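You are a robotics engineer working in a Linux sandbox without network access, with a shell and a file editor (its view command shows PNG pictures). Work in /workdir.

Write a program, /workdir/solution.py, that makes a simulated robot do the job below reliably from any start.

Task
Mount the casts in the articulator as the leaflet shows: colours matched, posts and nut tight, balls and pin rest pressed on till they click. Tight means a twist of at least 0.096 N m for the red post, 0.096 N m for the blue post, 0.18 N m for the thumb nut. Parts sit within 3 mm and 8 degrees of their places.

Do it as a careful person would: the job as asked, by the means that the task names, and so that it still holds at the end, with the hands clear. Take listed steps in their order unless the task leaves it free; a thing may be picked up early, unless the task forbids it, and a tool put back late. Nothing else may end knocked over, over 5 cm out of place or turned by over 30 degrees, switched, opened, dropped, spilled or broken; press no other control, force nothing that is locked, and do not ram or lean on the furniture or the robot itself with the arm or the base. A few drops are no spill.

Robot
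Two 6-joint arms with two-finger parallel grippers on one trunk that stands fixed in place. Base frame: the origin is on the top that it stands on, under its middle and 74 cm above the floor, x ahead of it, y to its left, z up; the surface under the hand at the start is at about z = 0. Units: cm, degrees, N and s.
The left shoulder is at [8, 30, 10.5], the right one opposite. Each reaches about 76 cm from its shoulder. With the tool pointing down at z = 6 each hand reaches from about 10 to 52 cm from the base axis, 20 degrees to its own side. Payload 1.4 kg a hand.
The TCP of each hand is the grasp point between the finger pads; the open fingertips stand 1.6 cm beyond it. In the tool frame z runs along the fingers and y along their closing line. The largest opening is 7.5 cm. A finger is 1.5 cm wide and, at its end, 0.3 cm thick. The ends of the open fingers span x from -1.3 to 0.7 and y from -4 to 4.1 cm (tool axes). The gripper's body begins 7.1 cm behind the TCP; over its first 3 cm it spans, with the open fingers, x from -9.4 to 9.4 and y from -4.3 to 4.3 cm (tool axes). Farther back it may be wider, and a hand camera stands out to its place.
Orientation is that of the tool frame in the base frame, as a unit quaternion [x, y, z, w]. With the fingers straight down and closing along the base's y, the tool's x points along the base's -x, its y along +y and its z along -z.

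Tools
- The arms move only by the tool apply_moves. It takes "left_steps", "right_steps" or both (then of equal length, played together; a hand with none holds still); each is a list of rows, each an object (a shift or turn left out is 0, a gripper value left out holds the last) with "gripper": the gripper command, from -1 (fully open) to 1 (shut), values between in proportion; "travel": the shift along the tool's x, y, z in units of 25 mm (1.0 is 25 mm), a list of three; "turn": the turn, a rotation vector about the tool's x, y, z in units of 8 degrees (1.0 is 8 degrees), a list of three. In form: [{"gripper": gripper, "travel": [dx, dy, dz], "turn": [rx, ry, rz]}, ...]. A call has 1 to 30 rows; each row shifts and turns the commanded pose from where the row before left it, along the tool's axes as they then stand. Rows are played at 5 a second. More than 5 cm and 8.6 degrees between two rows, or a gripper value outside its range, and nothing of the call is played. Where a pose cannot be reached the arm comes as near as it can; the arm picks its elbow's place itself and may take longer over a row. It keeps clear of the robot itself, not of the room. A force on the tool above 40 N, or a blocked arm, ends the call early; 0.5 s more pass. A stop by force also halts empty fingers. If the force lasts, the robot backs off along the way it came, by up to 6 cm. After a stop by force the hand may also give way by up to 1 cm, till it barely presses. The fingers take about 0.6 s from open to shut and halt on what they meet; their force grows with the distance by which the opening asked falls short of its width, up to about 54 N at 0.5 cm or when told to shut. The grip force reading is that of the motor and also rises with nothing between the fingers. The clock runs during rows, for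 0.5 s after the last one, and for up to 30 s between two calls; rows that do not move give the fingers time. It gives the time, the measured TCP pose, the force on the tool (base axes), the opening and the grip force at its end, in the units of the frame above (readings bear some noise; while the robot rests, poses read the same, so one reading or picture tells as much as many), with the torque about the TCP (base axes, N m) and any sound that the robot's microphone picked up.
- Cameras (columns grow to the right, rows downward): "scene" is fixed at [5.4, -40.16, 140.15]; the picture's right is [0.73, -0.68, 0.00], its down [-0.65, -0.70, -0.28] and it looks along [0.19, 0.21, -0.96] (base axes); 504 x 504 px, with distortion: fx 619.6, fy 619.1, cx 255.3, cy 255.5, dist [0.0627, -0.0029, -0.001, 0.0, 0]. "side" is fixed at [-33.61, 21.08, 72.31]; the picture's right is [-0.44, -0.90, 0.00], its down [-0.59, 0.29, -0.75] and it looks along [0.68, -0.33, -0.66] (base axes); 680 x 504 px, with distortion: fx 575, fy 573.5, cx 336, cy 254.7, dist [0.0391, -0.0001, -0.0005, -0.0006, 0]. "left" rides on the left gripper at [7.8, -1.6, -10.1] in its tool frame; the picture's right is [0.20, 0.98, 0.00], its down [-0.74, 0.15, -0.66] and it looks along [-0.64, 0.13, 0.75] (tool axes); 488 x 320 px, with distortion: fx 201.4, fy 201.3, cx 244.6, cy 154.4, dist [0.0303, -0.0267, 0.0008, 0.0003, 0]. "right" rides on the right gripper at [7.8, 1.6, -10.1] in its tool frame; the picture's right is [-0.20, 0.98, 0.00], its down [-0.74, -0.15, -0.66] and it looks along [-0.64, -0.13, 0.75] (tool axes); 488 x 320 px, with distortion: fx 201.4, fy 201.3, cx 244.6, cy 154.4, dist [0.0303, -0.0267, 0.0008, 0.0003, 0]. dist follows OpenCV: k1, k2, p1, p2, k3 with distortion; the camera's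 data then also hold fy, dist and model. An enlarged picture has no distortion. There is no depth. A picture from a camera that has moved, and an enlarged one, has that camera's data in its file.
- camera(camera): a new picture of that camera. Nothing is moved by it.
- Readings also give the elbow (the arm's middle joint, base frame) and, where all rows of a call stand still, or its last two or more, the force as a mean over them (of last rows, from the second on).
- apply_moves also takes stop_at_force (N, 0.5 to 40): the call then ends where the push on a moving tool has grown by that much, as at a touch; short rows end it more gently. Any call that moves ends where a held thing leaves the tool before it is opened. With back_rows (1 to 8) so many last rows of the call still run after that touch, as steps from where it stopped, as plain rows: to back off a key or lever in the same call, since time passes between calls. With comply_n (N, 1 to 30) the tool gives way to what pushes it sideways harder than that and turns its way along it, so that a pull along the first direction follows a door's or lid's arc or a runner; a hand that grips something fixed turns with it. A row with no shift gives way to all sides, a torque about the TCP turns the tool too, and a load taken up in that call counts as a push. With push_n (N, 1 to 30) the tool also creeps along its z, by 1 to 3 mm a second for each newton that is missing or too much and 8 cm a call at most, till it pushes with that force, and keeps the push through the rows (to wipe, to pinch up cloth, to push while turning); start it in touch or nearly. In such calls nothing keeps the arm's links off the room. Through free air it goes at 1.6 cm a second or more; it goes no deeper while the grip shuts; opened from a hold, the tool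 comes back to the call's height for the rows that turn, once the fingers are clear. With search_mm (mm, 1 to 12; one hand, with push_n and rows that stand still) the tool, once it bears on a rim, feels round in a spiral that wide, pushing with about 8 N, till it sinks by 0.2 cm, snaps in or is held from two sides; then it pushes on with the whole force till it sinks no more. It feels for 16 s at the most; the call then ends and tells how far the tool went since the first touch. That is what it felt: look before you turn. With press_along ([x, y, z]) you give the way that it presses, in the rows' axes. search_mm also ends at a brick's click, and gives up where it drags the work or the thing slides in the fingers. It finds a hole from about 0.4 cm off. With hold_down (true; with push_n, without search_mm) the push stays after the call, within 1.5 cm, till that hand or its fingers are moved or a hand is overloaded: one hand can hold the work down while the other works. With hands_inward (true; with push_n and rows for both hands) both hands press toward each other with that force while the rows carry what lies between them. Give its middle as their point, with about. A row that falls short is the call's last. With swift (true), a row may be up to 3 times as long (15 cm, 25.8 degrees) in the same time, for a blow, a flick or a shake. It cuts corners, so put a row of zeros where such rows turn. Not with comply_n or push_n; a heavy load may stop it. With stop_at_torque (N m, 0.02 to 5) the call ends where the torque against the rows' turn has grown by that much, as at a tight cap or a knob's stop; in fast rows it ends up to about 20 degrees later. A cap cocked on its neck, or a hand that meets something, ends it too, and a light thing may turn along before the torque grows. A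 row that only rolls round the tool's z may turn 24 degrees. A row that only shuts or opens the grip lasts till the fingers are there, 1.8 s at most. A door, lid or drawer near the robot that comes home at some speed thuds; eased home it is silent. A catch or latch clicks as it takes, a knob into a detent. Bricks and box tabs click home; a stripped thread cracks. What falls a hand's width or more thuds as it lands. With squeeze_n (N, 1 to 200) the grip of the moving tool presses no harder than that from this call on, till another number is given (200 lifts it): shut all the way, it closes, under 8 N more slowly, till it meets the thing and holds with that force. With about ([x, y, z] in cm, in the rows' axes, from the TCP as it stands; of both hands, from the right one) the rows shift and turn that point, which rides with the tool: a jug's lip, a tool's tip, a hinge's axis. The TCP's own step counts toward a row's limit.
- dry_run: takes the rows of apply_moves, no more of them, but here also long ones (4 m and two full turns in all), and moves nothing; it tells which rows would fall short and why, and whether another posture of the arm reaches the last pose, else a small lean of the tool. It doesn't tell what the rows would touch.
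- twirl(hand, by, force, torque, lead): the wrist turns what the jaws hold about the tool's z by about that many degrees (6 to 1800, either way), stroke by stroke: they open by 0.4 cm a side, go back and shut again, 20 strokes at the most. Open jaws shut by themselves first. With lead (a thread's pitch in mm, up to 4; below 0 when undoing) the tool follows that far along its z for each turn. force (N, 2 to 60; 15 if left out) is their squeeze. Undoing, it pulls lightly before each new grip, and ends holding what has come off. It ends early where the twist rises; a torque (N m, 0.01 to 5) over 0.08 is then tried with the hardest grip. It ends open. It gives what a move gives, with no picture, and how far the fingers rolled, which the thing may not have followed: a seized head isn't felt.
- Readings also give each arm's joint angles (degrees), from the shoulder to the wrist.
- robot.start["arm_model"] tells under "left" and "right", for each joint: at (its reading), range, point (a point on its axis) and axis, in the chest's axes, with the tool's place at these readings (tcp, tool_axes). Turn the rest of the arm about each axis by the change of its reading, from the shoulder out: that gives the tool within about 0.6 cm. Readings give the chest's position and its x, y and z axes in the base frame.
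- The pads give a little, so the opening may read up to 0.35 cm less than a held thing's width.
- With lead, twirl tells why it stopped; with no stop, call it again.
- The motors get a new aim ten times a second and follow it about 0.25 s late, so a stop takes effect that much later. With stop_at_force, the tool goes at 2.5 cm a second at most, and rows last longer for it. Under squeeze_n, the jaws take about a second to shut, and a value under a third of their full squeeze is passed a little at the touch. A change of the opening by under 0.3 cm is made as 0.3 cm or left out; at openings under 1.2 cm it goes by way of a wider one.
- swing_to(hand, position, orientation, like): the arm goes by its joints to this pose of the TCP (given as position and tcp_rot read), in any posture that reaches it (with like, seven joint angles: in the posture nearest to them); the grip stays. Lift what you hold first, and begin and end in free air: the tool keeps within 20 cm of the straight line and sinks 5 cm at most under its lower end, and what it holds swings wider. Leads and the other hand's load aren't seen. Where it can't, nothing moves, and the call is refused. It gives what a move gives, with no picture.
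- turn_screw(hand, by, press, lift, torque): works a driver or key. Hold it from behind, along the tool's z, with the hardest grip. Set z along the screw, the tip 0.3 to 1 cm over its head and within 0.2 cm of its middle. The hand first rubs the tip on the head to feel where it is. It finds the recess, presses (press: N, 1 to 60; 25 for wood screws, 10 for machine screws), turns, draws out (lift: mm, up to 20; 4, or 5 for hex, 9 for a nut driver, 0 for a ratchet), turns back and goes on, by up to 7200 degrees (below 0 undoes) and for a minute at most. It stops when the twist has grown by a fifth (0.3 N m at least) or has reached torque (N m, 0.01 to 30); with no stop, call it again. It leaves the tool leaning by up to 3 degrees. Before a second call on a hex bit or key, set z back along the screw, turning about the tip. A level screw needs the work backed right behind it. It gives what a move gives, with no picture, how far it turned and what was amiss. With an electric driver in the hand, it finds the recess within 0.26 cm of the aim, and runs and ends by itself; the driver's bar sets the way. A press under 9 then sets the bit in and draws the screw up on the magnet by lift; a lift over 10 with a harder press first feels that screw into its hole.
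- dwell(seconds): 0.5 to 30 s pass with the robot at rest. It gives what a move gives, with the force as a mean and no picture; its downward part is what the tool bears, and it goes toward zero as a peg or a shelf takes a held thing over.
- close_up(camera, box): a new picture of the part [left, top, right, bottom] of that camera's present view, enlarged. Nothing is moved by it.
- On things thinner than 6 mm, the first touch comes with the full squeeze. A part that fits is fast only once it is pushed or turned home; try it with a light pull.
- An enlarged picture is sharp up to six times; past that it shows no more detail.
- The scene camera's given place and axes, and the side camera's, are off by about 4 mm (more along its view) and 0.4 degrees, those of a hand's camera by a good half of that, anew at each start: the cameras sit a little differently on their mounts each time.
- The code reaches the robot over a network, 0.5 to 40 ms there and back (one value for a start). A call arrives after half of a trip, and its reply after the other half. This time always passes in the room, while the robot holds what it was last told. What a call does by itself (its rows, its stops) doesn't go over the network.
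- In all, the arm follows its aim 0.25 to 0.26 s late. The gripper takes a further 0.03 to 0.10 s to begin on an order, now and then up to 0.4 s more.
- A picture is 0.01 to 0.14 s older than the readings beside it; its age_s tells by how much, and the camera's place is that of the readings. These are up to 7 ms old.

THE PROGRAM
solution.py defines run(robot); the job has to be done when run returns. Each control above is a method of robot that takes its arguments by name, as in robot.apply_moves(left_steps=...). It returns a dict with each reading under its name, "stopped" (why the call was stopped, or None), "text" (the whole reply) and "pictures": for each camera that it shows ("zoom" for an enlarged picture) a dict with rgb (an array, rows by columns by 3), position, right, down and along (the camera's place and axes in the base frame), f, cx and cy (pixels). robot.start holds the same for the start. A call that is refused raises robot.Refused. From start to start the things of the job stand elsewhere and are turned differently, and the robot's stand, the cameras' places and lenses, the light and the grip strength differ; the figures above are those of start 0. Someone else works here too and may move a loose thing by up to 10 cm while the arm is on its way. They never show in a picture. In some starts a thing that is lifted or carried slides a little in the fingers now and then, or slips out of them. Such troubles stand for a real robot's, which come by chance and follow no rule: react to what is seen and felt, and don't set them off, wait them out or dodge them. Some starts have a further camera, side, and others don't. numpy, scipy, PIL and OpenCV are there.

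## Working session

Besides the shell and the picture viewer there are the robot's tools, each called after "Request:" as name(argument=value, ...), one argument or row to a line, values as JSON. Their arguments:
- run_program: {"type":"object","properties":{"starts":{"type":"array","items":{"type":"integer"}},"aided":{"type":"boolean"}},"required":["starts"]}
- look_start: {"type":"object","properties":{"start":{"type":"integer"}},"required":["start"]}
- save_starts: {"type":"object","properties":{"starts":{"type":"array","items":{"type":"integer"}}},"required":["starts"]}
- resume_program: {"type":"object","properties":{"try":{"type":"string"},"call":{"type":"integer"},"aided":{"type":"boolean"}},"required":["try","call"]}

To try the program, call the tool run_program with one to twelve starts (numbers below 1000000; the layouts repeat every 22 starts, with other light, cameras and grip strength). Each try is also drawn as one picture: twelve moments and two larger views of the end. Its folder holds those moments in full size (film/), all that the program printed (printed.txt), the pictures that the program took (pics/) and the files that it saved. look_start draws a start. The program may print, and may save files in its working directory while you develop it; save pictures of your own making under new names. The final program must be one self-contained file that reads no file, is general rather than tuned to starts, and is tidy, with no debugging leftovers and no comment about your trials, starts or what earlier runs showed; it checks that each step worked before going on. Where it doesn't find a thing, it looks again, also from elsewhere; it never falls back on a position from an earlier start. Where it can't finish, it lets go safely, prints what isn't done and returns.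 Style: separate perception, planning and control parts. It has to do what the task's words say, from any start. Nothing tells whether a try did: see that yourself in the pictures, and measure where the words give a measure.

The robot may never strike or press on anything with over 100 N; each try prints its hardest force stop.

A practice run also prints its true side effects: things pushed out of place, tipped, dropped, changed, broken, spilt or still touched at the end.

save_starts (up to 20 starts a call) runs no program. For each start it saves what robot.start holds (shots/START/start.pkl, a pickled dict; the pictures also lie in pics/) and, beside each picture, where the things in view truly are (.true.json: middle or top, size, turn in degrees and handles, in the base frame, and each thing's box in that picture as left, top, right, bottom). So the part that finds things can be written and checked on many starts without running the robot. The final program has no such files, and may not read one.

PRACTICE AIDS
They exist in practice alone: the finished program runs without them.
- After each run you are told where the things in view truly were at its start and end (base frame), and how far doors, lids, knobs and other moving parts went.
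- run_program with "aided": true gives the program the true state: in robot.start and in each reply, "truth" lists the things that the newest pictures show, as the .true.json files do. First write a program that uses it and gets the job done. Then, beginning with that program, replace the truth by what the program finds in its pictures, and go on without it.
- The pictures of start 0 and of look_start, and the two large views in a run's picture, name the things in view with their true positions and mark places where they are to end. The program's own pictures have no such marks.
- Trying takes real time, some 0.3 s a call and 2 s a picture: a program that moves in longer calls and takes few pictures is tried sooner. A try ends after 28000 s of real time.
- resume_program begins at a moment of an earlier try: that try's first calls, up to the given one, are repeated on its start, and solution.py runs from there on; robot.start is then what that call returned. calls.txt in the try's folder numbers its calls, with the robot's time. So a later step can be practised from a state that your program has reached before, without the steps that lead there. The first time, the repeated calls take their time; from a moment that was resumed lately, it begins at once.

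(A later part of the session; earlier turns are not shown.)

```bash
cd /workdir && wc -l src/*.py && cat src/i_job.py
```

```text
   120 src/a_geometry.py
   198 src/b_shapes.py
   109 src/b_things.py
   217 src/c_belief.py
   213 src/c_vision.py
   173 src/c_weyes.py
   497 src/c_xfinder.py
    95 src/d_kinematics.py
   175 src/e_room.py
   479 src/f_planner.py
    48 src/f_steps.py
   207 src/g_arm.py
   609 src/h_skills.py
   146 src/i_job.py
  3286 total


# ======================================================================================
# The job
# ======================================================================================

ATTEMPTS = 10


class Job:
    """Goes through the leaflet's steps, and gets over what goes wrong in each."""

    def __init__(self, robot):
        self.bench = Bench(robot)
        self.belief, self.placed, self.done = self.bench.belief, set(), []

    def survey(self):
        bench = self.bench
        lost = bench.finder.search("scene", [name for name in SHAPES if name not in IN_BOARD])
        for arm in bench.arms.values():
            bench.park(arm, PARKINGS[0])
        with contextlib.suppress(Trouble):
            bench.find(lost)

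    def get_ready(self):
        """Measure the errors of both arms, and slide the base a little if a stud is too near an arm's foot."""
        bench = self.bench
        for side in sorted(set(SIDES) - bench.calibrated, reverse=True):
            bench.use(side)
        leg = None if self.placed or bench.base_slid or self.belief.root(STEPS[0].name) else bench.planner.room_for_posts()
        if leg:
            bench.slide_base(leg)

    def keep_track(self):
        """Find again whatever has been moved or lost."""
        loose = self.bench.finder.loose()
        known = self.belief.known(loose)
        lost = self.bench.finder.gone("scene", known) + [n for n in loose if n not in known and n not in SCENERY]
        if lost:
            self.bench.find(lost)

    def mount(self, step):
        """Bring a part onto its seat. One that may have got there by itself has to show more plainly."""
        bench, by_hand = self.bench, not self.bench.sits_right(step)
        if by_hand:
            if self.belief.root(step.name) is None:
                bench.fetch(step)
            bench.place(step)
        T = inverse(self.belief.pose("base")) @ self.belief.pose(step.name)
        bench.finder.haunts[step.name, "base"] = T, spread((0.2, 0.2, 0.3), 3)
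        bench.check_seated(step, 0.33 if by_hand else 0.42)
        self.placed.add(step.name)

    def attempt(self, step):
        bench = self.bench
        self.keep_track()
        self.get_ready()
        if step.name not in self.placed:
            self.mount(step)
        if step.turns:
            (Screwing if step.onto[0] == "base" else StackScrewing)(bench, step).run()
        if step.pressed:
            bench.click_on(step)

    def recover(self, step, trouble):
        """Get the hand clear, find out where the part is, and put it down if it needs a new grip."""
        bench, name = self.bench, step.name
        held = self.belief.root(name)
        arm = bench.arms[held or bench.planner.working or "left"]
        arm.call("dwell", seconds=0.5)
        aside, height, _ = bench.astray(step)
        if held and arm.opening > bench.leg.grip.width - 0.7:
            bench.rise(arm, max(step.entry + 1 - height, 1) if aside < 1.5 else 1)
        else:
            arm.fingers(min(max(arm.opening, 1) + 1.3, FULL_OPENING))
            bench.rise(arm, 3)
            if held:
                self.track_dropped(step, aside < 0.6)
        if isinstance(trouble, Unseen):
            self.relocate(trouble.name)
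        if self.belief.root(name) and not (isinstance(trouble, Unseen) and bench.leg.last):
            self.put_away(name)

    def put_away(self, name, fall=0.0):
        bench = self.bench
        legs = bench.planner.put_away(bench.leg.side, name, bench.leg.grip, fall)
        if legs:
            bench.leave(name, legs[0])

    def track_dropped(self, step, over_seat):
        """A part that slipped out right over its seat may have gone on by itself, or likewise back into the board."""
        bench, name = self.bench, step.name
        from_board = inverse(self.belief.pose("board") @ IN_BOARD.get(name, pose())) @ self.belief.pose(name)
        if over_seat:
            self.belief.put(name, "base", pose(np.add(step.seat, step.rest * Z)), spread((0.2, 0.2, 0.3), 3))
        elif name in IN_BOARD and norm(from_board[:2, 3]) < 1:
            bench.finder.put_on(name, "board")
        else:
            bench.finder.lose(name)

    def relocate(self, name):
        """Search for a thing; one that stood in the board may have been moved with that."""
        self.placed.discard(name)
        if self.belief.frames[name].parent == "board":
            self.bench.find(["board"])
        self.bench.find([name])

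    def do(self, step):
        trouble = None
        for attempt in range(ATTEMPTS):
            self.bench.planner.restless = 0.7 * max(attempt - 1, 0)
            try:
                if trouble:
                    self.recover(step, trouble)
                self.attempt(step)
                self.done.append(step.name)
                return
            except Trouble as new:
                trouble = new
        self.give_up(step)
        raise trouble

    def give_up(self, step):
        """Leave the part on the table if it is still in the hand."""
        with contextlib.suppress(Trouble):
            self.recover(step, Trouble())
        for fall in (0.0, 0.6, 1.2):
            with contextlib.suppress(Trouble):
                if self.belief.root(step.name):
                    self.put_away(step.name, fall)

    def withdraw(self):
        for arm in self.bench.arms.values():
            with contextlib.suppress(Trouble):
                self.bench.park(arm, PARKINGS[0])


def run(robot):
    job = Job(robot)
    try:
        job.survey()
        for step in STEPS:
            job.do(step)
    except Trouble as trouble:
        print(f"Stopped: {trouble}. Not done: {', '.join(step.name for step in STEPS if step.name not in job.done)}.")
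    job.withdraw()
```

```bash
cd /workdir && cat src/h_skills.py | sed -n 1,420p
```

```text
# ======================================================================================
# Control: taking, placing, screwing and pressing
# ======================================================================================

PITCH, HARDEST = 0.1, 200
WRIST_FRICTION = 0.08
CASTS, STACK_PUSH = ("lower cast", "wax bite", "upper cast"), 14.0
LOOKOUTS = 16
TIP = (0, 0, 1.55)
PECKS = 10


class Hunt:
    """Where a part goes on, counted from where it seems to; each miss makes a spot less likely.

    A camera is least sure of the distance, so the doubt is widest along its line of sight.
    """
    SPOTS = level(grid_of([(-0.6, -0.6), (0.61, 0.61)], 0.03), 0)

    def __init__(self, sight):
        sight = unit(sight) * (1, 1, 0)
        along, across = self.SPOTS @ unit(sight), self.SPOTS @ np.cross(Z, unit(sight))
        self.odds = np.exp(-(((along + 0.025) / (0.13 + 0.14 * sight @ sight)) ** 2 + (across / 0.12) ** 2) / 2)

    def near(self, spots, width=0.09):
        return np.exp(-(norm(self.SPOTS - spots) / width) ** 2 / 2)

    def best(self):
        return self.SPOTS[(self.near(self.SPOTS[:, None]) @ self.odds).argmax()]

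    def missed(self, *spots):
        for spot in spots:
            self.odds *= 1 - 0.7 * self.near(spot)


class Bench:
    """The robot at its table, with the skills that the job is made of."""

    def __init__(self, robot):
        self.belief = Belief()
        for side in SIDES:
            chain = Chain(robot.start["arm_model"][side], np.array(robot.start["chest position"]))
            self.belief.add_hand(side, chain, robot.start)
        self.eyes = Eyes(robot, self.belief)
        self.finder = Finder(self.belief, self.eyes)
        self.planner = Planner(self.belief, self.finder)
        self.arms = {side: Arm(robot, side, self.belief, self.eyes, self.planner.guards[side]) for side in SIDES}
        self.calibrated, self.turned, self.leg, self.base_slid = set(), {}, None, False
        self.doubts = collections.Counter()

    def go(self, arm, joints, opening=None):
        if joints is None:
            raise Trouble(f"the {arm.side} arm does not reach there")
        for name in self.planner.held(arm.side):
            self.belief.sag(name, 0.07)
        arm.travel(self.planner.route(arm.side, joints, max(arm.opening, opening or 0)), opening)
        for name in self.planner.held(arm.side):
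            self.belief.sag(name, 0.07)
            self.loosen_in_hand(name, (0.02, 0.005, 0.02), (0.1, 0.5, 0.1))

    def go_over(self, arm, T, height, opening=None):
        """Go to well over a pose, and at least to a little over this height above it."""
        self.go(arm, self.planner.over(arm.side, T, height + np.array([2.5, 1.5, 0.8]), opening or arm.opening), opening)
        if T[2, 3] < 7:
            self.look_round(arm)

    def look_round(self, arm):
        """Before a hand goes down among loose things, make sure that none of them has been moved."""
        near = [n for n in self.belief.known(self.finder.loose()) if norm((self.belief.pose(n) - arm.pose)[:2, 3]) < 24]
        for camera in ("scene", arm.side):
            for name in self.finder.gone(camera, near):
                raise Unseen(name)

    def park(self, arm, posture):
        if norm(arm.hand.joints - posture) > 5 * DEG:
            self.go(arm, posture)

    def use(self, side):
        """Get one arm ready for work: the other one out of its way, and its own errors measured."""
        arm = self.arms[side]
        other = SIDES[side == "left"]
        self.park(self.arms[other], self.planner.parked(other))
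        self.planner.working = side
        if side not in self.calibrated and self.belief.known(["base"]):
            self.calibrate(arm)
        return arm

    def calibrate(self, arm):
        for roll in (0, 60, -60):
            joints = self.planner.viewpoint(arm.side, point(self.belief.pose("base"), SHAPES["base"].centre), roll)
            if joints is not None:
                self.go(arm, joints, FULL_OPENING)
                self.eyes.see_fingers(arm.side)
                if not self.eyes.look(arm.side, ["base"])["base"].good and not roll:
                    raise Unseen("base")
        self.calibrated.add(arm.side)

    def lookouts(self):
        """Move the arms from one posture to the next; yields the camera that each one gives a new view.

        While it isn't known where the leaflet stands, the hands keep above its height.
        """
        yield "scene"
        if self.planner.working:
            yield self.planner.working
        for swings in ((0, 0), (-30, -30), (40, -30), (-30, 40), (75, 0), (0, 75)):
            for swing, side in sorted(zip(swings, SIDES)):
                home = PARKINGS[0] if self.belief.known(["leaflet"]) else RAISED
                postures = np.array([home, STRETCHED]) + np.eye(6)[0] * swing * DEG
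                with contextlib.suppress(Trouble):
                    self.park(self.arms[side], [*postures[self.planner.keeps_in(side, postures)], home][0])
            yield "scene"

    def look_down_on(self, spot, distance):
        """Bring the camera of the hand that gets there best over a spot, or near it; returns that camera."""
        inward = unit(level(TABLE_MIDDLE, 0).mean(0) - spot) * (1, 1, 0)
        sides = sorted(SIDES, key=lambda side: abs(norm(self.arms[side].chain.foot - spot) - 30))
        for aim, side in itertools.product(spot + np.outer((0, 0.5, 1), distance * inward), sides):
            if self.planner.viewpoint(side, aim, 0, distance) is not None:
                opening = None if self.planner.held(side) else FULL_OPENING
                self.go(self.use(side), self.planner.viewpoint(side, aim, 0, distance), opening)
                return side
        raise Trouble("no hand gets a view there")

    def search(self, names):
        """Look from one place after the other till things are found; returns those that stay lost."""
        for camera in self.lookouts():
            names = self.finder.search(camera, names)
            if not names:
                return names
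        for _ in range(LOOKOUTS):
            if set(names) - set(SCENERY[1:]):
                with contextlib.suppress(Trouble):
                    names = self.finder.search(self.look_down_on(self.finder.next_spot(), 18), names)
        return names

    def find(self, names):
        """Search for things anew, and ever less strictly, till all but scenery are found."""
        for name in names:
            self.finder.lose(name)
        while set(names := self.search(names)) - set(SCENERY):
            if not self.finder.relent():
                raise Trouble(f"not found: {', '.join(names)}")

    def loosen_in_hand(self, name, shift, turn):
        """Allow for a slide of a held part, given along the tool's axes."""
        back = adjoint(inverse(self.belief.frames[name].pose))
        self.belief.loosen(name, back @ spread(shift, turn) @ back.T)

    def sight(self, camera, name):
        """Look at a part that is to be taken; where it does not plainly match, search around there, in the end elsewhere."""
        fit, T = self.eyes.look(camera, [name])[name], self.belief.pose(name)
        if fit.match < SURE_MATCH and self.belief.frames[name].parent is None:
            self.doubts[name] += 1
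            if self.doubts[name] % 4 == 3:
                self.finder.shun(name)
                raise Unseen(name)
            if name not in self.finder.search(camera, [name], T[:2, 3] + np.array([(-10, -10), (10, 10)])):
                gaps = [gap(self.belief.pose(name), T @ turn) for turn in alike(name, T)]
                if min(distance + 5 * angle for distance, angle in gaps) > 2:
                    raise Trouble(f"the {name} lies otherwise than was thought")
                return
            self.rest_on_table(name, T, T)
            fit = self.eyes.look(camera, [name])[name]
        if not fit.good:
            raise Unseen(name)
        if not self.finder.check_arrow(camera, name):
            raise Trouble(f"the {name} points elsewhere than was thought")

    def reach_for(self, arm, name, grip, lift):
        """Bring the open fingers around a part, looking at it on the way."""
        def aim(height=0.0):
            return shifted(grip.on(self.belief.pose(name)), height * Z)

        over = self.corners(name)[:, 2].max() - carry(aim(), PAD)[:, 2].min()
        above = self.planner.eased(arm.side, aim(over + 2.5))
        aside = None if above is None else self.planner.aside(arm.side, above, grip.opening)
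        if aside is not None:
            self.go(arm, aside, grip.opening)
            self.eyes.look(arm.side, [name])
        self.go_over(arm, aim(), over, grip.opening)
        self.sight(arm.side, name)
        arm.settle(aim(max(min(lift, over + 0.4), 0.6)), within=(0.3, 0.5), tries=3, pace=1.5)
        self.eyes.look(arm.side, [name])
        if "ball" in name and lies(self.belief.pose(name)):
            self.finder.check_dip(arm.side, name)
        arm.settle(aim(), within=(0.12, 0.1))
        self.eyes.look(arm.side, [name])
        arm.settle(aim(), within=(0.15, 0.12))

    def take(self, arm, step, grip):
        name = step.name
        lift = step.entry + 0.7 if self.belief.frames[name].parent == "base" else step.lift
        self.reach_for(arm, name, grip, lift)
        swing = gap(grip.on(self.belief.pose(name)), self.belief.pose(name) @ grip.pose)[1] / DEG
        arm.fingers(0, squeeze_n=step.squeeze)
        if swing > 5:
            arm.call("dwell", seconds=0.5)
        if abs(arm.opening - grip.width) > 0.65:
            raise Trouble(f"the fingers missed the {name}")
        del self.doubts[name]
        self.belief.hang(name, arm.side)
        self.loosen_in_hand(name, (0.04, 0.15, 0.03), (1.5, 0.7, 3.0))
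        if swing > 5:
            self.belief.put(name, arm.side, inverse(grip.pose), spread(0.1, swing / 3))
        arm.glide(shifted(arm.pose, lift * Z))
        self.belief.sag(name, 0.07)
        self.eyes.look(arm.side, [name])
        if arm.opening < grip.width - 0.7:
            raise Trouble(f"the {name} slid out of the fingers")
        if name in IN_BOARD:
            self.rise(arm, 2.5)

    def tool_for(self, name, T):
        """Where the hand has to be for the part that it holds to be at T."""
        return T @ inverse(self.belief.frames[name].pose)

    def watch(self, arm, name, onto, wide=False):
        """Look at a held part and at what it goes onto."""
        foot = self.belief.pose(name)[:3, 3]
        around = foot + level(circle(10.0 if wide else 3.0), -min(foot[2], 5.0 if wide else 1.5))
        return self.eyes.look(arm.side, [name, *onto], np.vstack([self.corners(name), around]))

    def watch_base(self, arm, step):
        """Take a wide look at a held part over its seat, and make sure that the articulator is still there."""
        fits = self.watch(arm, step.name, step.onto, wide=True)
        in_view = [fits[name] for name in self.finder.family("base") if name in fits and fits[name].length > 5]
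        if in_view and not any(fit.good for fit in in_view):
            raise Unseen("base")

    def corners(self, name):
        return carry(self.belief.pose(name), SHAPES[name].corners)

    def hold_at(self, arm, name, T, within=0.06, tries=3):
        arm.settle(self.tool_for(name, T), self.belief.frames[name].pose[:3, 3], (within, 0.15), tries)

    def line_up(self, arm, name, onto, goal, height):
        """Hold a part that high over its goal, till the cameras agree."""
        for attempt in range(4):
            self.hold_at(arm, name, shifted(goal(), height * Z))
            self.watch(arm, name, onto)
            if attempt == 0:
                self.eyes.look("scene", [name, *onto], np.vstack([self.corners(name), self.corners("base")]))
            miss = step_of(inverse(goal()) @ self.belief.pose(name))
            if norm(miss[:2]) < 0.08 and norm(miss[3:]) < 1.2 * DEG:
                return

    def height(self, name, goal):
        return self.belief.pose(name)[2, 3] - goal()[2, 3]

    def sink(self, arm, step, goal, aside):
        """Lower a part under a light push till it stops."""
        name, stalls = step.name, 0
        height = self.height(name, goal)
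        while height > step.rest + 0.1:
            inside = height < step.entry - 0.3
            here = (self.belief.pose(name)[:3, 3] - goal()[:3, 3]) * (1, 1, 0)
            stride = (0.5 if stalls else 1.5) if inside else max(height - step.entry, 0) + 0.5
            target = (here / 2 if inside else aside) + max(height - stride, step.rest - 0.3) * Z
            arm.glide(self.tool_for(name, shifted(goal(), target)), 0.3, learn=False)
            self.loosen_in_hand(name, 0.02, 0.5)
            self.watch(arm, name, step.onto)
            before, height = height, self.height(name, goal)
            stalls = stalls + 1 if height > before - 0.1 else 0
            held_up = height > target[2] + 0.3 and abs(height - step.entry) < 0.2
            if held_up or stalls > (2 if inside and height > step.rest + step.leeway else 0):
                break

    def push_on(self, arm, step, goal, aside):
        """Push a part that has stopped on a bevel, a little harder each time; returns whether it is on."""
        name = step.name
        stall = height = self.height(name, goal)
        T, foot = self.tool_for(name, shifted(goal(), aside + (stall - 0.1) * Z)), self.belief.frames[name].pose[:3, 3]
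        for force in range(3, step.push + 1, 3):
            if step.rest + 0.25 < height < step.bevel:
                arm.bear_down(T, foot, force)
                self.loosen_in_hand(name, 0.02, 0.5)
                self.watch(arm, name, step.onto)
                height = self.height(name, goal)
        if height != stall:
            arm.relax()
        return height < max(step.rest + step.leeway, min(stall, step.entry + 0.2) - 0.35)

    def lower(self, arm, step, goal):
        """Line a held part up over its goal and lower it; where it lands on a rim, try around that spot."""
        name = step.name
        self.go_over(arm, self.tool_for(name, goal()), step.entry)
        self.watch_base(arm, step)
        arm.glide(self.tool_for(name, shifted(goal(), (step.entry + 0.7) * Z)))
        self.watch_base(arm, step)
        hunt = Hunt((self.belief.pose(name) - self.belief.pose(f"{arm.side} camera"))[:3, 3])
        for _ in range(PECKS):
            aside = hunt.best()
            self.line_up(arm, name, step.onto, lambda: shifted(goal(), aside), step.entry + 0.3)
            self.sink(arm, step, goal, aside)
            if self.push_on(arm, step, goal, aside):
                return
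            hunt.missed(aside, (self.belief.pose(name)[:3, 3] - goal()[:3, 3]) * (1, 1, 0))
            arm.glide(shifted(arm.pose, (step.entry + 0.4 - self.height(name, goal)) * Z), learn=False)
        raise Trouble(f"the {name} does not go on")

    def set_down(self, arm, name, T):
        """Stand or lay a held part on the table."""
        self.go_over(arm, self.tool_for(name, T), 0)
        self.watch(arm, name, ())
        self.hold_at(arm, name, shifted(T, 0.8 * Z), 0.2, 2)
        for depth in (0.1, 0.45, 0.8, 1.15):
            before = arm.pose[2, 3]
            arm.glide(self.tool_for(name, shifted(T, -depth * Z)), 0.3, learn=False)
            if depth > 0.1 and arm.pose[2, 3] > before - 0.18:
                break
        landed = shifted(self.belief.pose(name), -self.height(name, lambda: T) * Z)
        upward = np.r_[landed[2, :3], 0, 0, 0]
        self.belief.absorb([(name, None, landed, np.outer(upward, upward) / 0.1 ** 2, np.zeros(6))])

    def let_go(self, arm, name, grip, parent, T):
        """Open the fingers, so that the part comes to rest at the height and the lean of the pose T."""
        belief = self.belief
        arm.fingers(grip.opening)
        belief.hang(name, parent)
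        fall = max(belief.pose(name)[2, 3] - T[2, 3], 0)
        belief.frames[name].pose = shifted(belief.frames[name].pose, -fall * Z)
        belief.loosen(name, spread((0.1, 0.1, 0.06 + fall / 2), (1.5, 1.5, 2.0 * (name not in ROUND_PARTS))))
        self.rise_off(arm, name)

    def rise_off(self, arm, name):
        self.rise(arm, self.corners(name)[:, 2].max() - carry(arm.pose, PAD)[:, 2].min() + 1.0)

    def rise(self, arm, height):
        joints = self.planner.eased(arm.side, shifted(arm.pose, height * Z))
        with contextlib.suppress(Halted):
            arm.glide(shifted(arm.pose, height * Z) if joints is None else arm.hand.true_pose(joints))

    def seat(self, step):
        """Where a part belongs: on what it goes onto, as that truly stands."""
        base, under = self.belief.pose("base"), step.onto[0]
        foot = np.add(step.seat, step.entry * Z)
        astray = point(self.belief.pose(under) @ inverse(SEATS[under]), foot) - point(base, foot)
        if under in ROUND_PARTS:
            astray = point(self.belief.pose(under), (0, 0, foot[2] - SEATS[under][2, 3])) - point(base, foot)
        return shifted(base @ SEATS[step.name], astray * (1, 1, 0))

    def rest_on_table(self, name, T, like):
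        """Believe a part to be about at T, with the height and the lean of the pose like."""
        T = pose((*T[:2, 3], like[2, 3]), rot(yaw_of(T @ inverse(like)) * Z) @ like[:3, :3])
        self.belief.put(name, None, T, spread(0.01, 0.1))
        self.belief.stir(name, 0.3, 3)

    def leave(self, name, leg):
        """Put a held part down on the table."""
        arm = self.use(leg.side)
        self.set_down(arm, name, leg.goal)
        self.let_go(arm, name, leg.grip, None, leg.goal)
        self.rest_on_table(name, self.belief.pose(name), leg.goal)
        self.eyes.look(arm.side, [name])

    def slide_base(self, leg):
        arm = self.use(leg.side)
        self.reach_for(arm, "base", leg.grip, 1.5)
        arm.fingers(0, squeeze_n=40)
        self.belief.hang("base", arm.side)
        self.base_slid = True
        try:
            arm.settle(self.tool_for("base", shifted(leg.goal, 0.1 * Z)), within=(0.4, 0.4), tries=2, pace=0.5)
        finally:
            self.let_go(arm, "base", leg.grip, None, leg.goal)
            self.rest_on_table("base", self.belief.pose("base"), leg.goal)
            self.eyes.look(arm.side, ["base"])

    def inspect(self, name):
        """Take a near look at a loose part."""
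        self.sight(self.look_down_on(point(self.belief.pose(name), SHAPES[name].centre), 10), name)

    def fetch(self, step):
        """Get a part into a grip in which it can go to its seat."""
        for _ in range(4):
            leg = self.planner.next_leg(step, self.seat(step))
            if leg is None:
                self.inspect(step.name)
                raise Trouble(f"no hand can bring the {step.name} to its place")
            self.leg = leg
            self.take(self.use(leg.side), step, leg.grip)
            if leg.last:
                return
            self.leave(step.name, leg)
        raise Trouble(f"no good grip on the {step.name}")

    def place(self, step):
        """Put the held part on its seat."""
        name, arm = step.name, self.use(self.leg.side)
        for one in self.arms.values():
            one.clicked = False
        turn = flat_pose(0, 0, yaw_of(inverse(self.seat(step)) @ self.leg.goal))
        if name not in ROUND_PARTS:
            turn = min(alike(name, np.eye(4)), key=lambda one: gap(one, turn)[1])
        self.lower(arm, step, lambda: self.seat(step) @ turn)
        self.let_go(arm, name, self.leg.grip, "base", shifted(self.seat(step), step.rest * Z))

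    def astray(self, step):
        """How far a part is off its seat: sideways, in height and by its turn."""
        T = inverse(self.seat(step)) @ self.belief.pose(step.name)
        turns = [flat_pose(0, 0, yaw_of(T))] if step.name in ROUND_PARTS else alike(step.name, T)
        return norm(T[:2, 3]), T[2, 3], min(gap(T, turn)[1] for turn in turns)

    def sits_right(self, step):
        aside, height, turn = self.astray(step)
        return self.belief.frames[step.name].parent == "base" and aside < 0.4 and height < step.rest + 0.4 and turn < 8 * DEG

    def views_of(self, arm, name):
        """Yields cameras that see a thing, the hand's from one side after the other."""
        yield arm.side
        yield "scene"
        for roll in (0, 60, -60):
            joints = self.planner.viewpoint(arm.side, point(self.belief.pose(name), SHAPES[name].centre), roll)
            if joints is not None:
                self.go(arm, joints)
                yield arm.side

    def check_seated(self, step, least_match):
        """Make sure that a part is on its seat. Each view counts by the length of outline that it shows."""
```

```bash
cd /workdir && sed -n 420,609p src/h_skills.py; cat src/f_steps.py
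```

```text
        """Make sure that a part is on its seat. Each view counts by the length of outline that it shows."""
        name, arm, fits = step.name, self.use(self.leg.side), []
        for camera in self.views_of(arm, name):
            fits.append(self.eyes.look(camera, [name, *step.onto], self.corners(name))[name])
            match = sum(fit.match * fit.length for fit in fits) / (sum(fit.length for fit in fits) + 1)
            if match > least_match + 0.12:
                break
        if match < least_match:
            raise Unseen(name)
        if not self.sits_right(step):
            raise Trouble(f"the {name} does not sit right")
        self.bed_in(step, step.rest)

    def bed_in(self, step, height):
        """Take in that a part stands upright over its seat, at this height."""
        T = shifted(self.seat(step), height * Z)
        T = T @ flat_pose(0, 0, yaw_of(inverse(T) @ self.belief.pose(step.name)))
        self.belief.insist(step.name, "base", inverse(self.belief.pose("base")) @ T, 0.08, (0.7, 0.7, 90))

    def click_on(self, step):
        if not any(arm.clicked for arm in self.arms.values()):
            self.press(step)
        self.belief.loosen(step.name, spread((0, 0, 0.3), 0))
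        self.bed_in(step, 0)

    def press(self, step):
        """Press a part down with the fingertips, harder and harder till it clicks."""
        name = step.name
        way = self.planner.somehow(lambda: self.planner.approach(name, PRESSES[name]))
        if way is None:
            raise Trouble(f"no hand can press the {name}")
        side, grip = way
        arm = self.use(side)

        def aim(height):
            return shifted(self.belief.pose(name) @ grip.pose, height * Z)

        self.go_over(arm, aim(0), 0, grip.opening)
        self.eyes.look(side, [name, *step.onto], self.corners(name))
        for height in (0.5, 0.3):
            arm.settle(aim(height), TIP, (0.1, 0.15), 3)
            self.eyes.look(side, [name, *step.onto], self.corners(name))
        with contextlib.suppress(Trouble):
            for force in range(0, 37, 4):
                arm.bear_down(aim(-0.2), TIP, force)
                if arm.clicked:
                    break
        arm.regain_aim()
        self.rise(arm, 2.5)
        if not arm.clicked:
            raise Trouble(f"the {name} did not click")


class Screwing:
    """One hand at work on a part that sits on its thread. Angles count clockwise."""

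    def __init__(self, bench, step):
        self.bench, self.belief, self.step, self.name = bench, bench.belief, step, step.name
        way = bench.planner.somehow(lambda: bench.planner.sweep(self.name, self.thread(), SCREW_GRIPS[self.name]))
        if way is None:
            raise Trouble(f"no hand can turn the {self.name}")
        side, self.grip, self.reach = way
        self.arm, self.friction = bench.use(side), WRIST_FRICTION
        bench.turned.setdefault(self.name, 0.0)

    @property
    def to_go(self):
        return self.step.turns * TURN - self.bench.turned[self.name]

    def thread(self):
        """The pose of the part, with the base's axes."""
        return pose(self.belief.pose(self.name)[:3, 3], self.belief.pose("base")[:3, :3])

    def come(self):
        grip = replace(self.grip, pose=inverse(self.belief.pose(self.name)) @ self.thread() @ self.grip.pose)
        self.bench.reach_for(self.arm, self.name, grip, 0.6)

    def clamp(self, squeeze):
        self.arm.fingers(0, squeeze_n=squeeze)
        if abs(self.arm.opening - self.grip.width) > 0.6:
            raise Unseen(self.name)

    def turn(self, start, end, sunk=-0.02, push=0.0):
        if start != end:
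            angles = np.linspace(start, end, int(abs(end - start) / (8 * DEG)) + 2)
            spiral = pose(np.outer(angles * PITCH / TURN + sunk, -Z), rot(np.outer(angles, -Z)))
            self.arm.trace(self.thread() @ spiral @ self.grip.pose, push)

    def stroke(self, start, end, squeeze=HARDEST, push=0.0):
        """Grip at one angle, turn to another, let go and return; gives the twist met."""
        bench, arm, step = self.bench, self.arm, self.step
        self.turn(0, start)
        self.clamp(squeeze)
        self.turn(start, end, 0.08 * (end > start and push >= 0), push)
        twist = arm.twist
        bench.turned[self.name] += end - start
        if push > 0:
            arm.relax()
        arm.fingers(self.grip.opening)
        self.turn(end, 0)
        self.belief.loosen(self.name, spread((0.02, 0.02, 0.08), (0.2, 0.2, 0)))
        self.belief.stir("base", 0.05, 0.5)
        bench.watch(arm, self.name, step.onto)
        bench.bed_in(step, step.rest * max(self.to_go / (step.turns * TURN), 0))
        arm.settle(self.thread() @ self.grip.pose, within=(0.15, 0.15), tries=2)
        return twist

    def run_down(self):
        """Turn the part to just short of its seat, and learn what twist the wrist reads by its own friction."""
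        angle = self.to_go - 0.25 * TURN
        count = int(np.ceil(angle / self.reach))
        self.friction = np.median([self.stroke(0, angle / count, 20) for _ in range(count)] or [self.friction])

    def tighten(self, push=0.0):
        """Turn with the hardest grip till the twist has risen enough twice."""
        tight = 0
        while tight < 2 and self.to_go > -3 * TURN:
            twist = self.stroke(0, min(self.reach, max(self.to_go + 45 * DEG, 50 * DEG)), push=push)
            tight += twist - self.friction > self.step.twist
        self.bench.turned[self.name] = self.step.turns * TURN
        if not tight:
            raise Trouble(f"the {self.name} does not get tight")

    def run(self):
        self.come()
        self.run_down()
        self.tighten()
        self.bench.rise_off(self.arm, self.name)


class StackScrewing(Screwing):
    """Screws the nut on, which drags the loose stack of casts round with it and shifts it in its play."""

    def suppose(self, yaw):
        for name in CASTS:
            self.belief.put(name, "base", SEATS[name] @ flat_pose(0, 0, yaw), spread((0.15, 0.15, 0.05), (0.3, 0.3, 2.5)))

    def stack_yaw(self):
        """How far the upper cast is turned against the upper arm, by the best of fits from several starts."""
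        eyes, side, tried = self.bench.eyes, self.arm.side, []
        picture = eyes.picture(side, self.bench.corners("upper cast"), 2.5)
        for yaw in (-9, -3, 3, 9):
            self.suppose(yaw * DEG)
            fits = eyes.fit(picture, side, ["upper cast", "upper arm"])
            tried.append((fits["upper cast"].match, yaw_of(inverse(fits["upper arm"].pose) @ fits["upper cast"].pose)))
        self.suppose(max(tried)[1])
        return max(tried)[1]

    def straighten(self):
        """While the nut is pulled up, the stack follows a small share of its turn; under a push it stays."""
        for _ in range(5):
            miss = self.stack_yaw() - 1 * DEG
            if abs(miss) < 2.5 * DEG:
                return
            angle = min(35 * DEG + 4.5 * abs(miss), self.reach)
            if miss > 0 and self.to_go < angle + 45 * DEG:
                self.stroke(angle, 0, push=STACK_PUSH)
            self.stroke(angle * (miss < 0), angle * (miss > 0), push=-2.0)

    def tighten(self, push=STACK_PUSH):
        self.straighten()
        super().tighten(push)

    def inspect(self):
        """How far the upper arm is off its centre, and how far the stack is turned."""
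        yaws = []
        for name in ("orange plate", "upper arm", self.name):
            self.belief.stir(name, 0.15, 1)
        for camera in self.bench.views_of(self.arm, self.name):
            self.bench.eyes.look(camera, ["upper arm", "beam", "base", self.name])
            if camera == self.arm.side:
                yaws.append(self.stack_yaw())
        off = self.belief.pose("upper arm") - self.belief.pose("base") @ SEATS["upper arm"]
        return off[:3, 3] * (1, 1, 0), np.median(yaws)

    def run(self):
        super().run()
        for _ in range(4):
            off, yaw = self.inspect()
            if norm(off) < 0.12 and abs(yaw) < 4.5 * DEG:
                return
            self.come()
            if abs(yaw) < 4.5 * DEG:
                self.clamp(20)
                self.arm.settle(shifted(self.arm.pose, -off), within=(0.05, 0.2), tries=3)
                self.arm.fingers(self.grip.opening)
            else:
                self.stroke(min(90 * DEG, self.reach), 0)
                self.tighten()
            self.bench.rise_off(self.arm, self.name)
# ======================================================================================
# Planning: the leaflet's steps
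# ======================================================================================


@dataclass
class Step:
    """How one part goes on. Its seat is given in the base's frame, and the heights count from there.

    The part first meets what it goes onto at the height entry, and sinks to the height rest;
    it counts as on where it stops no more than leeway above that. One that stops below the height
    bevel takes a push (N).
    One that is screwed goes on by so many turns, till it bears the twist (N m).
    """
    name: str
    seat: tuple
    onto: tuple
    entry: float
    rest: float = 0.0
    leeway: float = 0.35
    bevel: float = 0.0
    push: int = 6
    lift: float = 1.5
    squeeze: float = 20.0
    pressed: bool = False
    turns: int = 0
    twist: float = 0.0


STEPS = [
    Step("blue post", (5.5, 5.8, 1.5), ("base",), 1.2, 0.42, lift=2.0, squeeze=25, turns=4, twist=0.096),
    Step("red post", (-5.5, 5.8, 1.5), ("base",), 1.2, 0.42, lift=2.0, squeeze=25, turns=4, twist=0.096),
    Step("beam", (0, 5.8, 8.3), ("base", "red post", "blue post"), 2.0, squeeze=30),
    Step("blue ball", (5.5, 5.8, 9.3), ("blue post", "beam"), 1.0, 0.2, 0.4, bevel=1.5, push=9, squeeze=35, pressed=True),
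    Step("red ball", (-5.5, 5.8, 9.3), ("red post", "beam"), 1.0, 0.2, 0.4, bevel=1.5, push=9, squeeze=35, pressed=True),
    Step("green plate", (0, 0, 1.5), ("base",), 0.6, bevel=0.56),
    Step("pin rest", (0, -6.8, 1.5), ("base",), 0.7, 0.2, bevel=0.66, pressed=True),
    Step("lower cast", (0, 0, 2.5), ("green plate",), 0.6, bevel=0.56),
    Step("wax bite", (0, 0.55, 5.8), ("lower cast",), 0.5, leeway=0.45, squeeze=4),
    Step("upper cast", (0, 0, 6.4), ("wax bite", "lower cast"), 0.7),
    Step("orange plate", (0, 0, 10.15), ("upper cast",), 0.6, bevel=0.56),
    Step("upper arm", (0, 0, 10.85), ("orange plate", "red ball", "blue ball"), 2.1, squeeze=40),
    Step("incisal pin", (0, -6.8, 2.7), ("upper arm",), 9.6, lift=3.5, squeeze=30),
    Step("thumb nut", (0, 0, 12.05), ("orange plate", "upper arm"), 1.15, 0.57, turns=6, twist=0.18),
]
SEATS = {"base": np.eye(4)} | {step.name: pose(step.seat) for step in STEPS}
```

```bash
cd /workdir && cat src/g_arm.py
```

```text
# ======================================================================================
# Control: moving one arm
# ======================================================================================

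FRICTION = np.array([0.15, 0.33, 0.33, 0.33, 0.22, 0.18]) * DEG
STIFFNESS = np.array([80, 80, 80, 10, 10, 10]) * 100.0


class Trouble(Exception):
    """A step that did not work out."""


class Halted(Trouble):
    """The robot kept an arm from coming nearer to its own body."""


class Touched(Trouble):
    """An arm met something on its way."""


class Unseen(Trouble):
    """A thing is not where it was believed to be."""

    def __init__(self, name):
        super().__init__(f"the {name} is not where it was")
        self.name = name


def rows_between(A, B, shift=4.8, turn=8.4 * DEG):
    """Rows of apply_moves that take the commanded pose from A to B."""
    distance, angle = gap(A, B)
    way = between(A, B, np.linspace(0, 1, int(max(distance / shift, angle / turn)) + 2))
    return [{"travel": (s[:3] / 2.5).tolist(), "turn": (s[3:] / (8 * DEG)).tolist()}
            for s in step_of(inverse(way[:-1]) @ way[1:])]


class Arm:
    """Moves one hand to true poses, in spite of the errors of its readings and of friction."""

    def __init__(self, robot, side, belief, eyes, guard):
        self.robot, self.side, self.belief, self.eyes, self.guard = robot, side, belief, eyes, guard
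        self.hand = belief.hands[side]
        self.chain, self.reading = self.hand.chain, robot.start
        self.aim, self.droop = reading_pose(robot.start, side), np.zeros(6)
        self.aim_known = self.leaning = self.clicked = False

    @property
    def pose(self):
        return self.hand.pose

    @property
    def opening(self):
        return self.reading[f"{self.side}_grip_width"]

    @property
    def force(self):
        return np.array(self.reading.get(f"{self.side}_mean force", self.reading[f"{self.side}_contact_force"]))

    @property
    def twist(self):
        """The torque about the upright that works against a clockwise turn, with the joints' friction in it."""
        return self.reading[f"{self.side}_wrist_torque"][2]

    def call(self, control, **arguments):
        try:
            self.reading = getattr(self.robot, control)(**arguments)
        except self.robot.Refused as refusal:
            self.lose_aim()
            raise Trouble(f"the robot refused a move: {refusal}") from refusal
        for side in SIDES:
            self.belief.follow(side, self.reading)
            self.eyes.openings[side] = self.reading[f"{side}_grip_width"]
        self.clicked |= bool(re.search("snap|click", self.reading.get("heard") or ""))
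        if self.reading["stopped"] or "out of reach" in self.reading["text"]:
            self.lose_aim()
        if "left the tool" in (self.reading["stopped"] or ""):
            raise Trouble(f"a part slipped out of the {self.side} hand")
        leant, self.leaning = self.leaning, " leant on " in self.reading["text"]
        if self.leaning and not leant:
            raise Touched(f"the {self.side} arm touched something")
        short = re.search(r"short by ([\d.]+) cm and ([\d.]+) deg", self.reading["text"])
        if short and "would meet" in self.reading["text"]:
            self.guard.note_halt(self.hand.joints, self.opening)
            raise Halted(f"the {self.side} arm came too near to the robot")
        if short and (float(short[1]) > 1 or float(short[2]) > 4):
            raise Trouble(f"the {self.side} arm fell {short[0]}rees")
        return self.reading

    def lose_aim(self):
        """After a stop or a control that moves by itself, the commanded pose is only roughly known."""
        self.aim, self.aim_known = self.chain.forward(self.hand.joints + self.droop), False

    def regain_aim(self):
        """Each relative move takes the commanded pose a little astray; where it has gone far, set it anew."""
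        if not self.aim_known or np.abs(self.droop).max() > 0.5 * DEG:
            self.swing(self.hand.joints)

    def swing(self, joints):
        """Command a posture that is very near outright."""
        self.aim, self.droop = self.chain.forward(self.chain.within(joints)), np.zeros(6)
        with contextlib.suppress(Trouble):
            self.call("swing_to", hand=self.side, position=self.aim[:3, 3].tolist(),
                      orientation=Rotation.from_matrix(self.aim[:3, :3]).as_quat().tolist(),
                      like=self.reading[f"{self.side}_joint angles"])
            self.aim_known = not self.reading["stopped"]

    def command(self, postures, gripper=None):
        """Command these postures one after the other."""
        aims = [self.aim, *self.chain.forward(self.chain.within(np.array(postures)))]
        rows = [(row, b) for a, b in zip(aims, aims[1:]) for row in rows_between(a, b)]
        for first in range(0, len(rows), 30):
            steps = [row if gripper is None else dict(row, gripper=gripper) for row, _ in rows[first:first + 30]]
            self.aim = aims[-1]
            if self.call("apply_moves", **{f"{self.side}_steps": steps})["stopped"]:
                raise Touched(f"the {self.side} arm was {self.reading['stopped']}")

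    def _postures(self, way):
        """The postures for true poses that lead on from here in small steps."""
        postures, slack = self.hand.joints_for(way)
        if slack.min() < -5 * DEG or np.abs(np.diff(postures, axis=0, prepend=[self.hand.joints])).max() > 25 * DEG:
            raise Trouble(f"the {self.side} arm does not reach there")
        return postures

    def _lead(self, goal):
        """The readings at which the joints are truly at goal, and how far the command must lead them."""
        way = goal - self.hand.joints - self.hand.play
        goal = goal - np.clip(self.hand.play - 5 * way, -self.hand.PLAY, self.hand.PLAY)
        return goal, self.droop + np.clip(2.3 * (goal - self.hand.joints), -FRICTION, FRICTION)

    def travel(self, route, opening=None):
        """Follow a route of postures through free air."""
        self.regain_aim()
        way = np.vstack([route[:1]] + [joint_way(a, b, 0.5)[1:] for a, b in zip(route, route[1:])])
        poses = self.chain.forward(way)
        steps = step_of(inverse(poses[:-1]) @ poses[1:])
        effort = np.r_[0, np.cumsum(np.maximum(norm(steps[:, :3]) / 4.2, norm(steps[:, 3:]) / (7.6 * DEG)) + 1e-6)]
        paces = np.convolve(np.ones(int(effort[-1]) + 1), (0.3, 0.4, 0.3))
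        marks = np.cumsum(paces) * effort[-1] / paces.sum()
        postures = np.array([np.interp(marks, effort, column) for column in way.T]).T
        lead = self.droop + np.clip(np.diff(postures, axis=0, prepend=way[:1]), -FRICTION, FRICTION)
        try:
            self.command(postures + lead, None if opening is None else gripper_value(opening))
        except Touched:
            self.back_out(way)
            raise
        if (np.abs(self.hand.joints - way[-1]) > FRICTION + 0.3 * DEG).any():
            self.swing(way[-1])

    def back_out(self, way):
        """Go back a little along a way on which the arm has met something, and shun that posture from now on."""
        met = self.hand.joints
        here = norm((way - met) * JOINT_WEIGHTS).argmin()
        self.command(way[max(here - 15, 0):here + 1:3][::-1] + self.droop)
        if norm((self.hand.joints - met) * JOINT_WEIGHTS) > 4:
            self.guard.touches.append(met)

    def glide(self, T, pace=1.0, learn=True):
        """Move straight to the true pose T, by pace cm a row at most."""
        distance, angle = gap(self.pose, T)
        count = int(max(distance / pace, angle / (4 * DEG))) + 1
        way = self._postures(between(self.pose, T, np.arange(1, count + 1) / count))
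        goal, lead = self._lead(way[-1])
        self.command(way + (goal - way[-1]) + lead)
        if learn:
            self.droop += 0.45 * np.clip(goal - self.hand.joints, -0.6 * DEG, 0.6 * DEG)
            self.droop = self.droop.clip(-1.5 * DEG, 1.5 * DEG)

    def relax(self):
        """Stop pushing."""
        self.glide(self.pose, learn=False)

    def _give(self, joints, at, force):
        """How far the command must lie beyond postures for a point of the tool to push down with a force."""
        return -force * self.chain.rates(joints + self.hand.joint_errors(joints), at)[..., 2, :] / STIFFNESS

    def trace(self, way, push=0.0):
        """Follow true poses that lie a row apart, pushing down with a force."""
        postures = self._postures(way)
        lead = self.droop + np.clip(2 * np.diff(postures, axis=0), -FRICTION, FRICTION)
        self.command(postures[1:] + lead + self._give(postures[1:], (0, 0, 0), push))

    def bear_down(self, T, at, force):
        """Aim at the true pose T, and so far beyond it that a point of the tool pushes down with that force."""
        joints = self.hand.joints_for(T)[0]
        self.command([joints + self.droop + self._give(joints, at, force)] * 2)

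    def settle(self, T, at=(0, 0, 0), within=(0.06, 0.15), tries=5, pace=1.0):
        """Glide till a point of the tool is where T puts it, within a level and an upright tolerance."""
        droop = self.droop.copy()
        for attempt in range(tries):
            miss = point(T, at) - point(self.pose, at)
            if norm(miss[:2]) < within[0] and abs(miss[2]) < within[1] and gap(self.pose, T)[1] < 0.8 * DEG:
                return
            if attempt > 1 and norm(miss) > 0.7:
                self.droop = droop
                self.guard.touches.append(self.hand.joints)
                raise Touched(f"something holds the {self.side} hand back")
            self.glide(T, pace)

    def fingers(self, opening, **options):
        return self.call("apply_moves", **{f"{self.side}_steps": [{"gripper": gripper_value(opening)}]}, **options)


def gripper_value(opening):
    return float(np.clip(1 - 2 * opening / FULL_OPENING, -1, 1))
```

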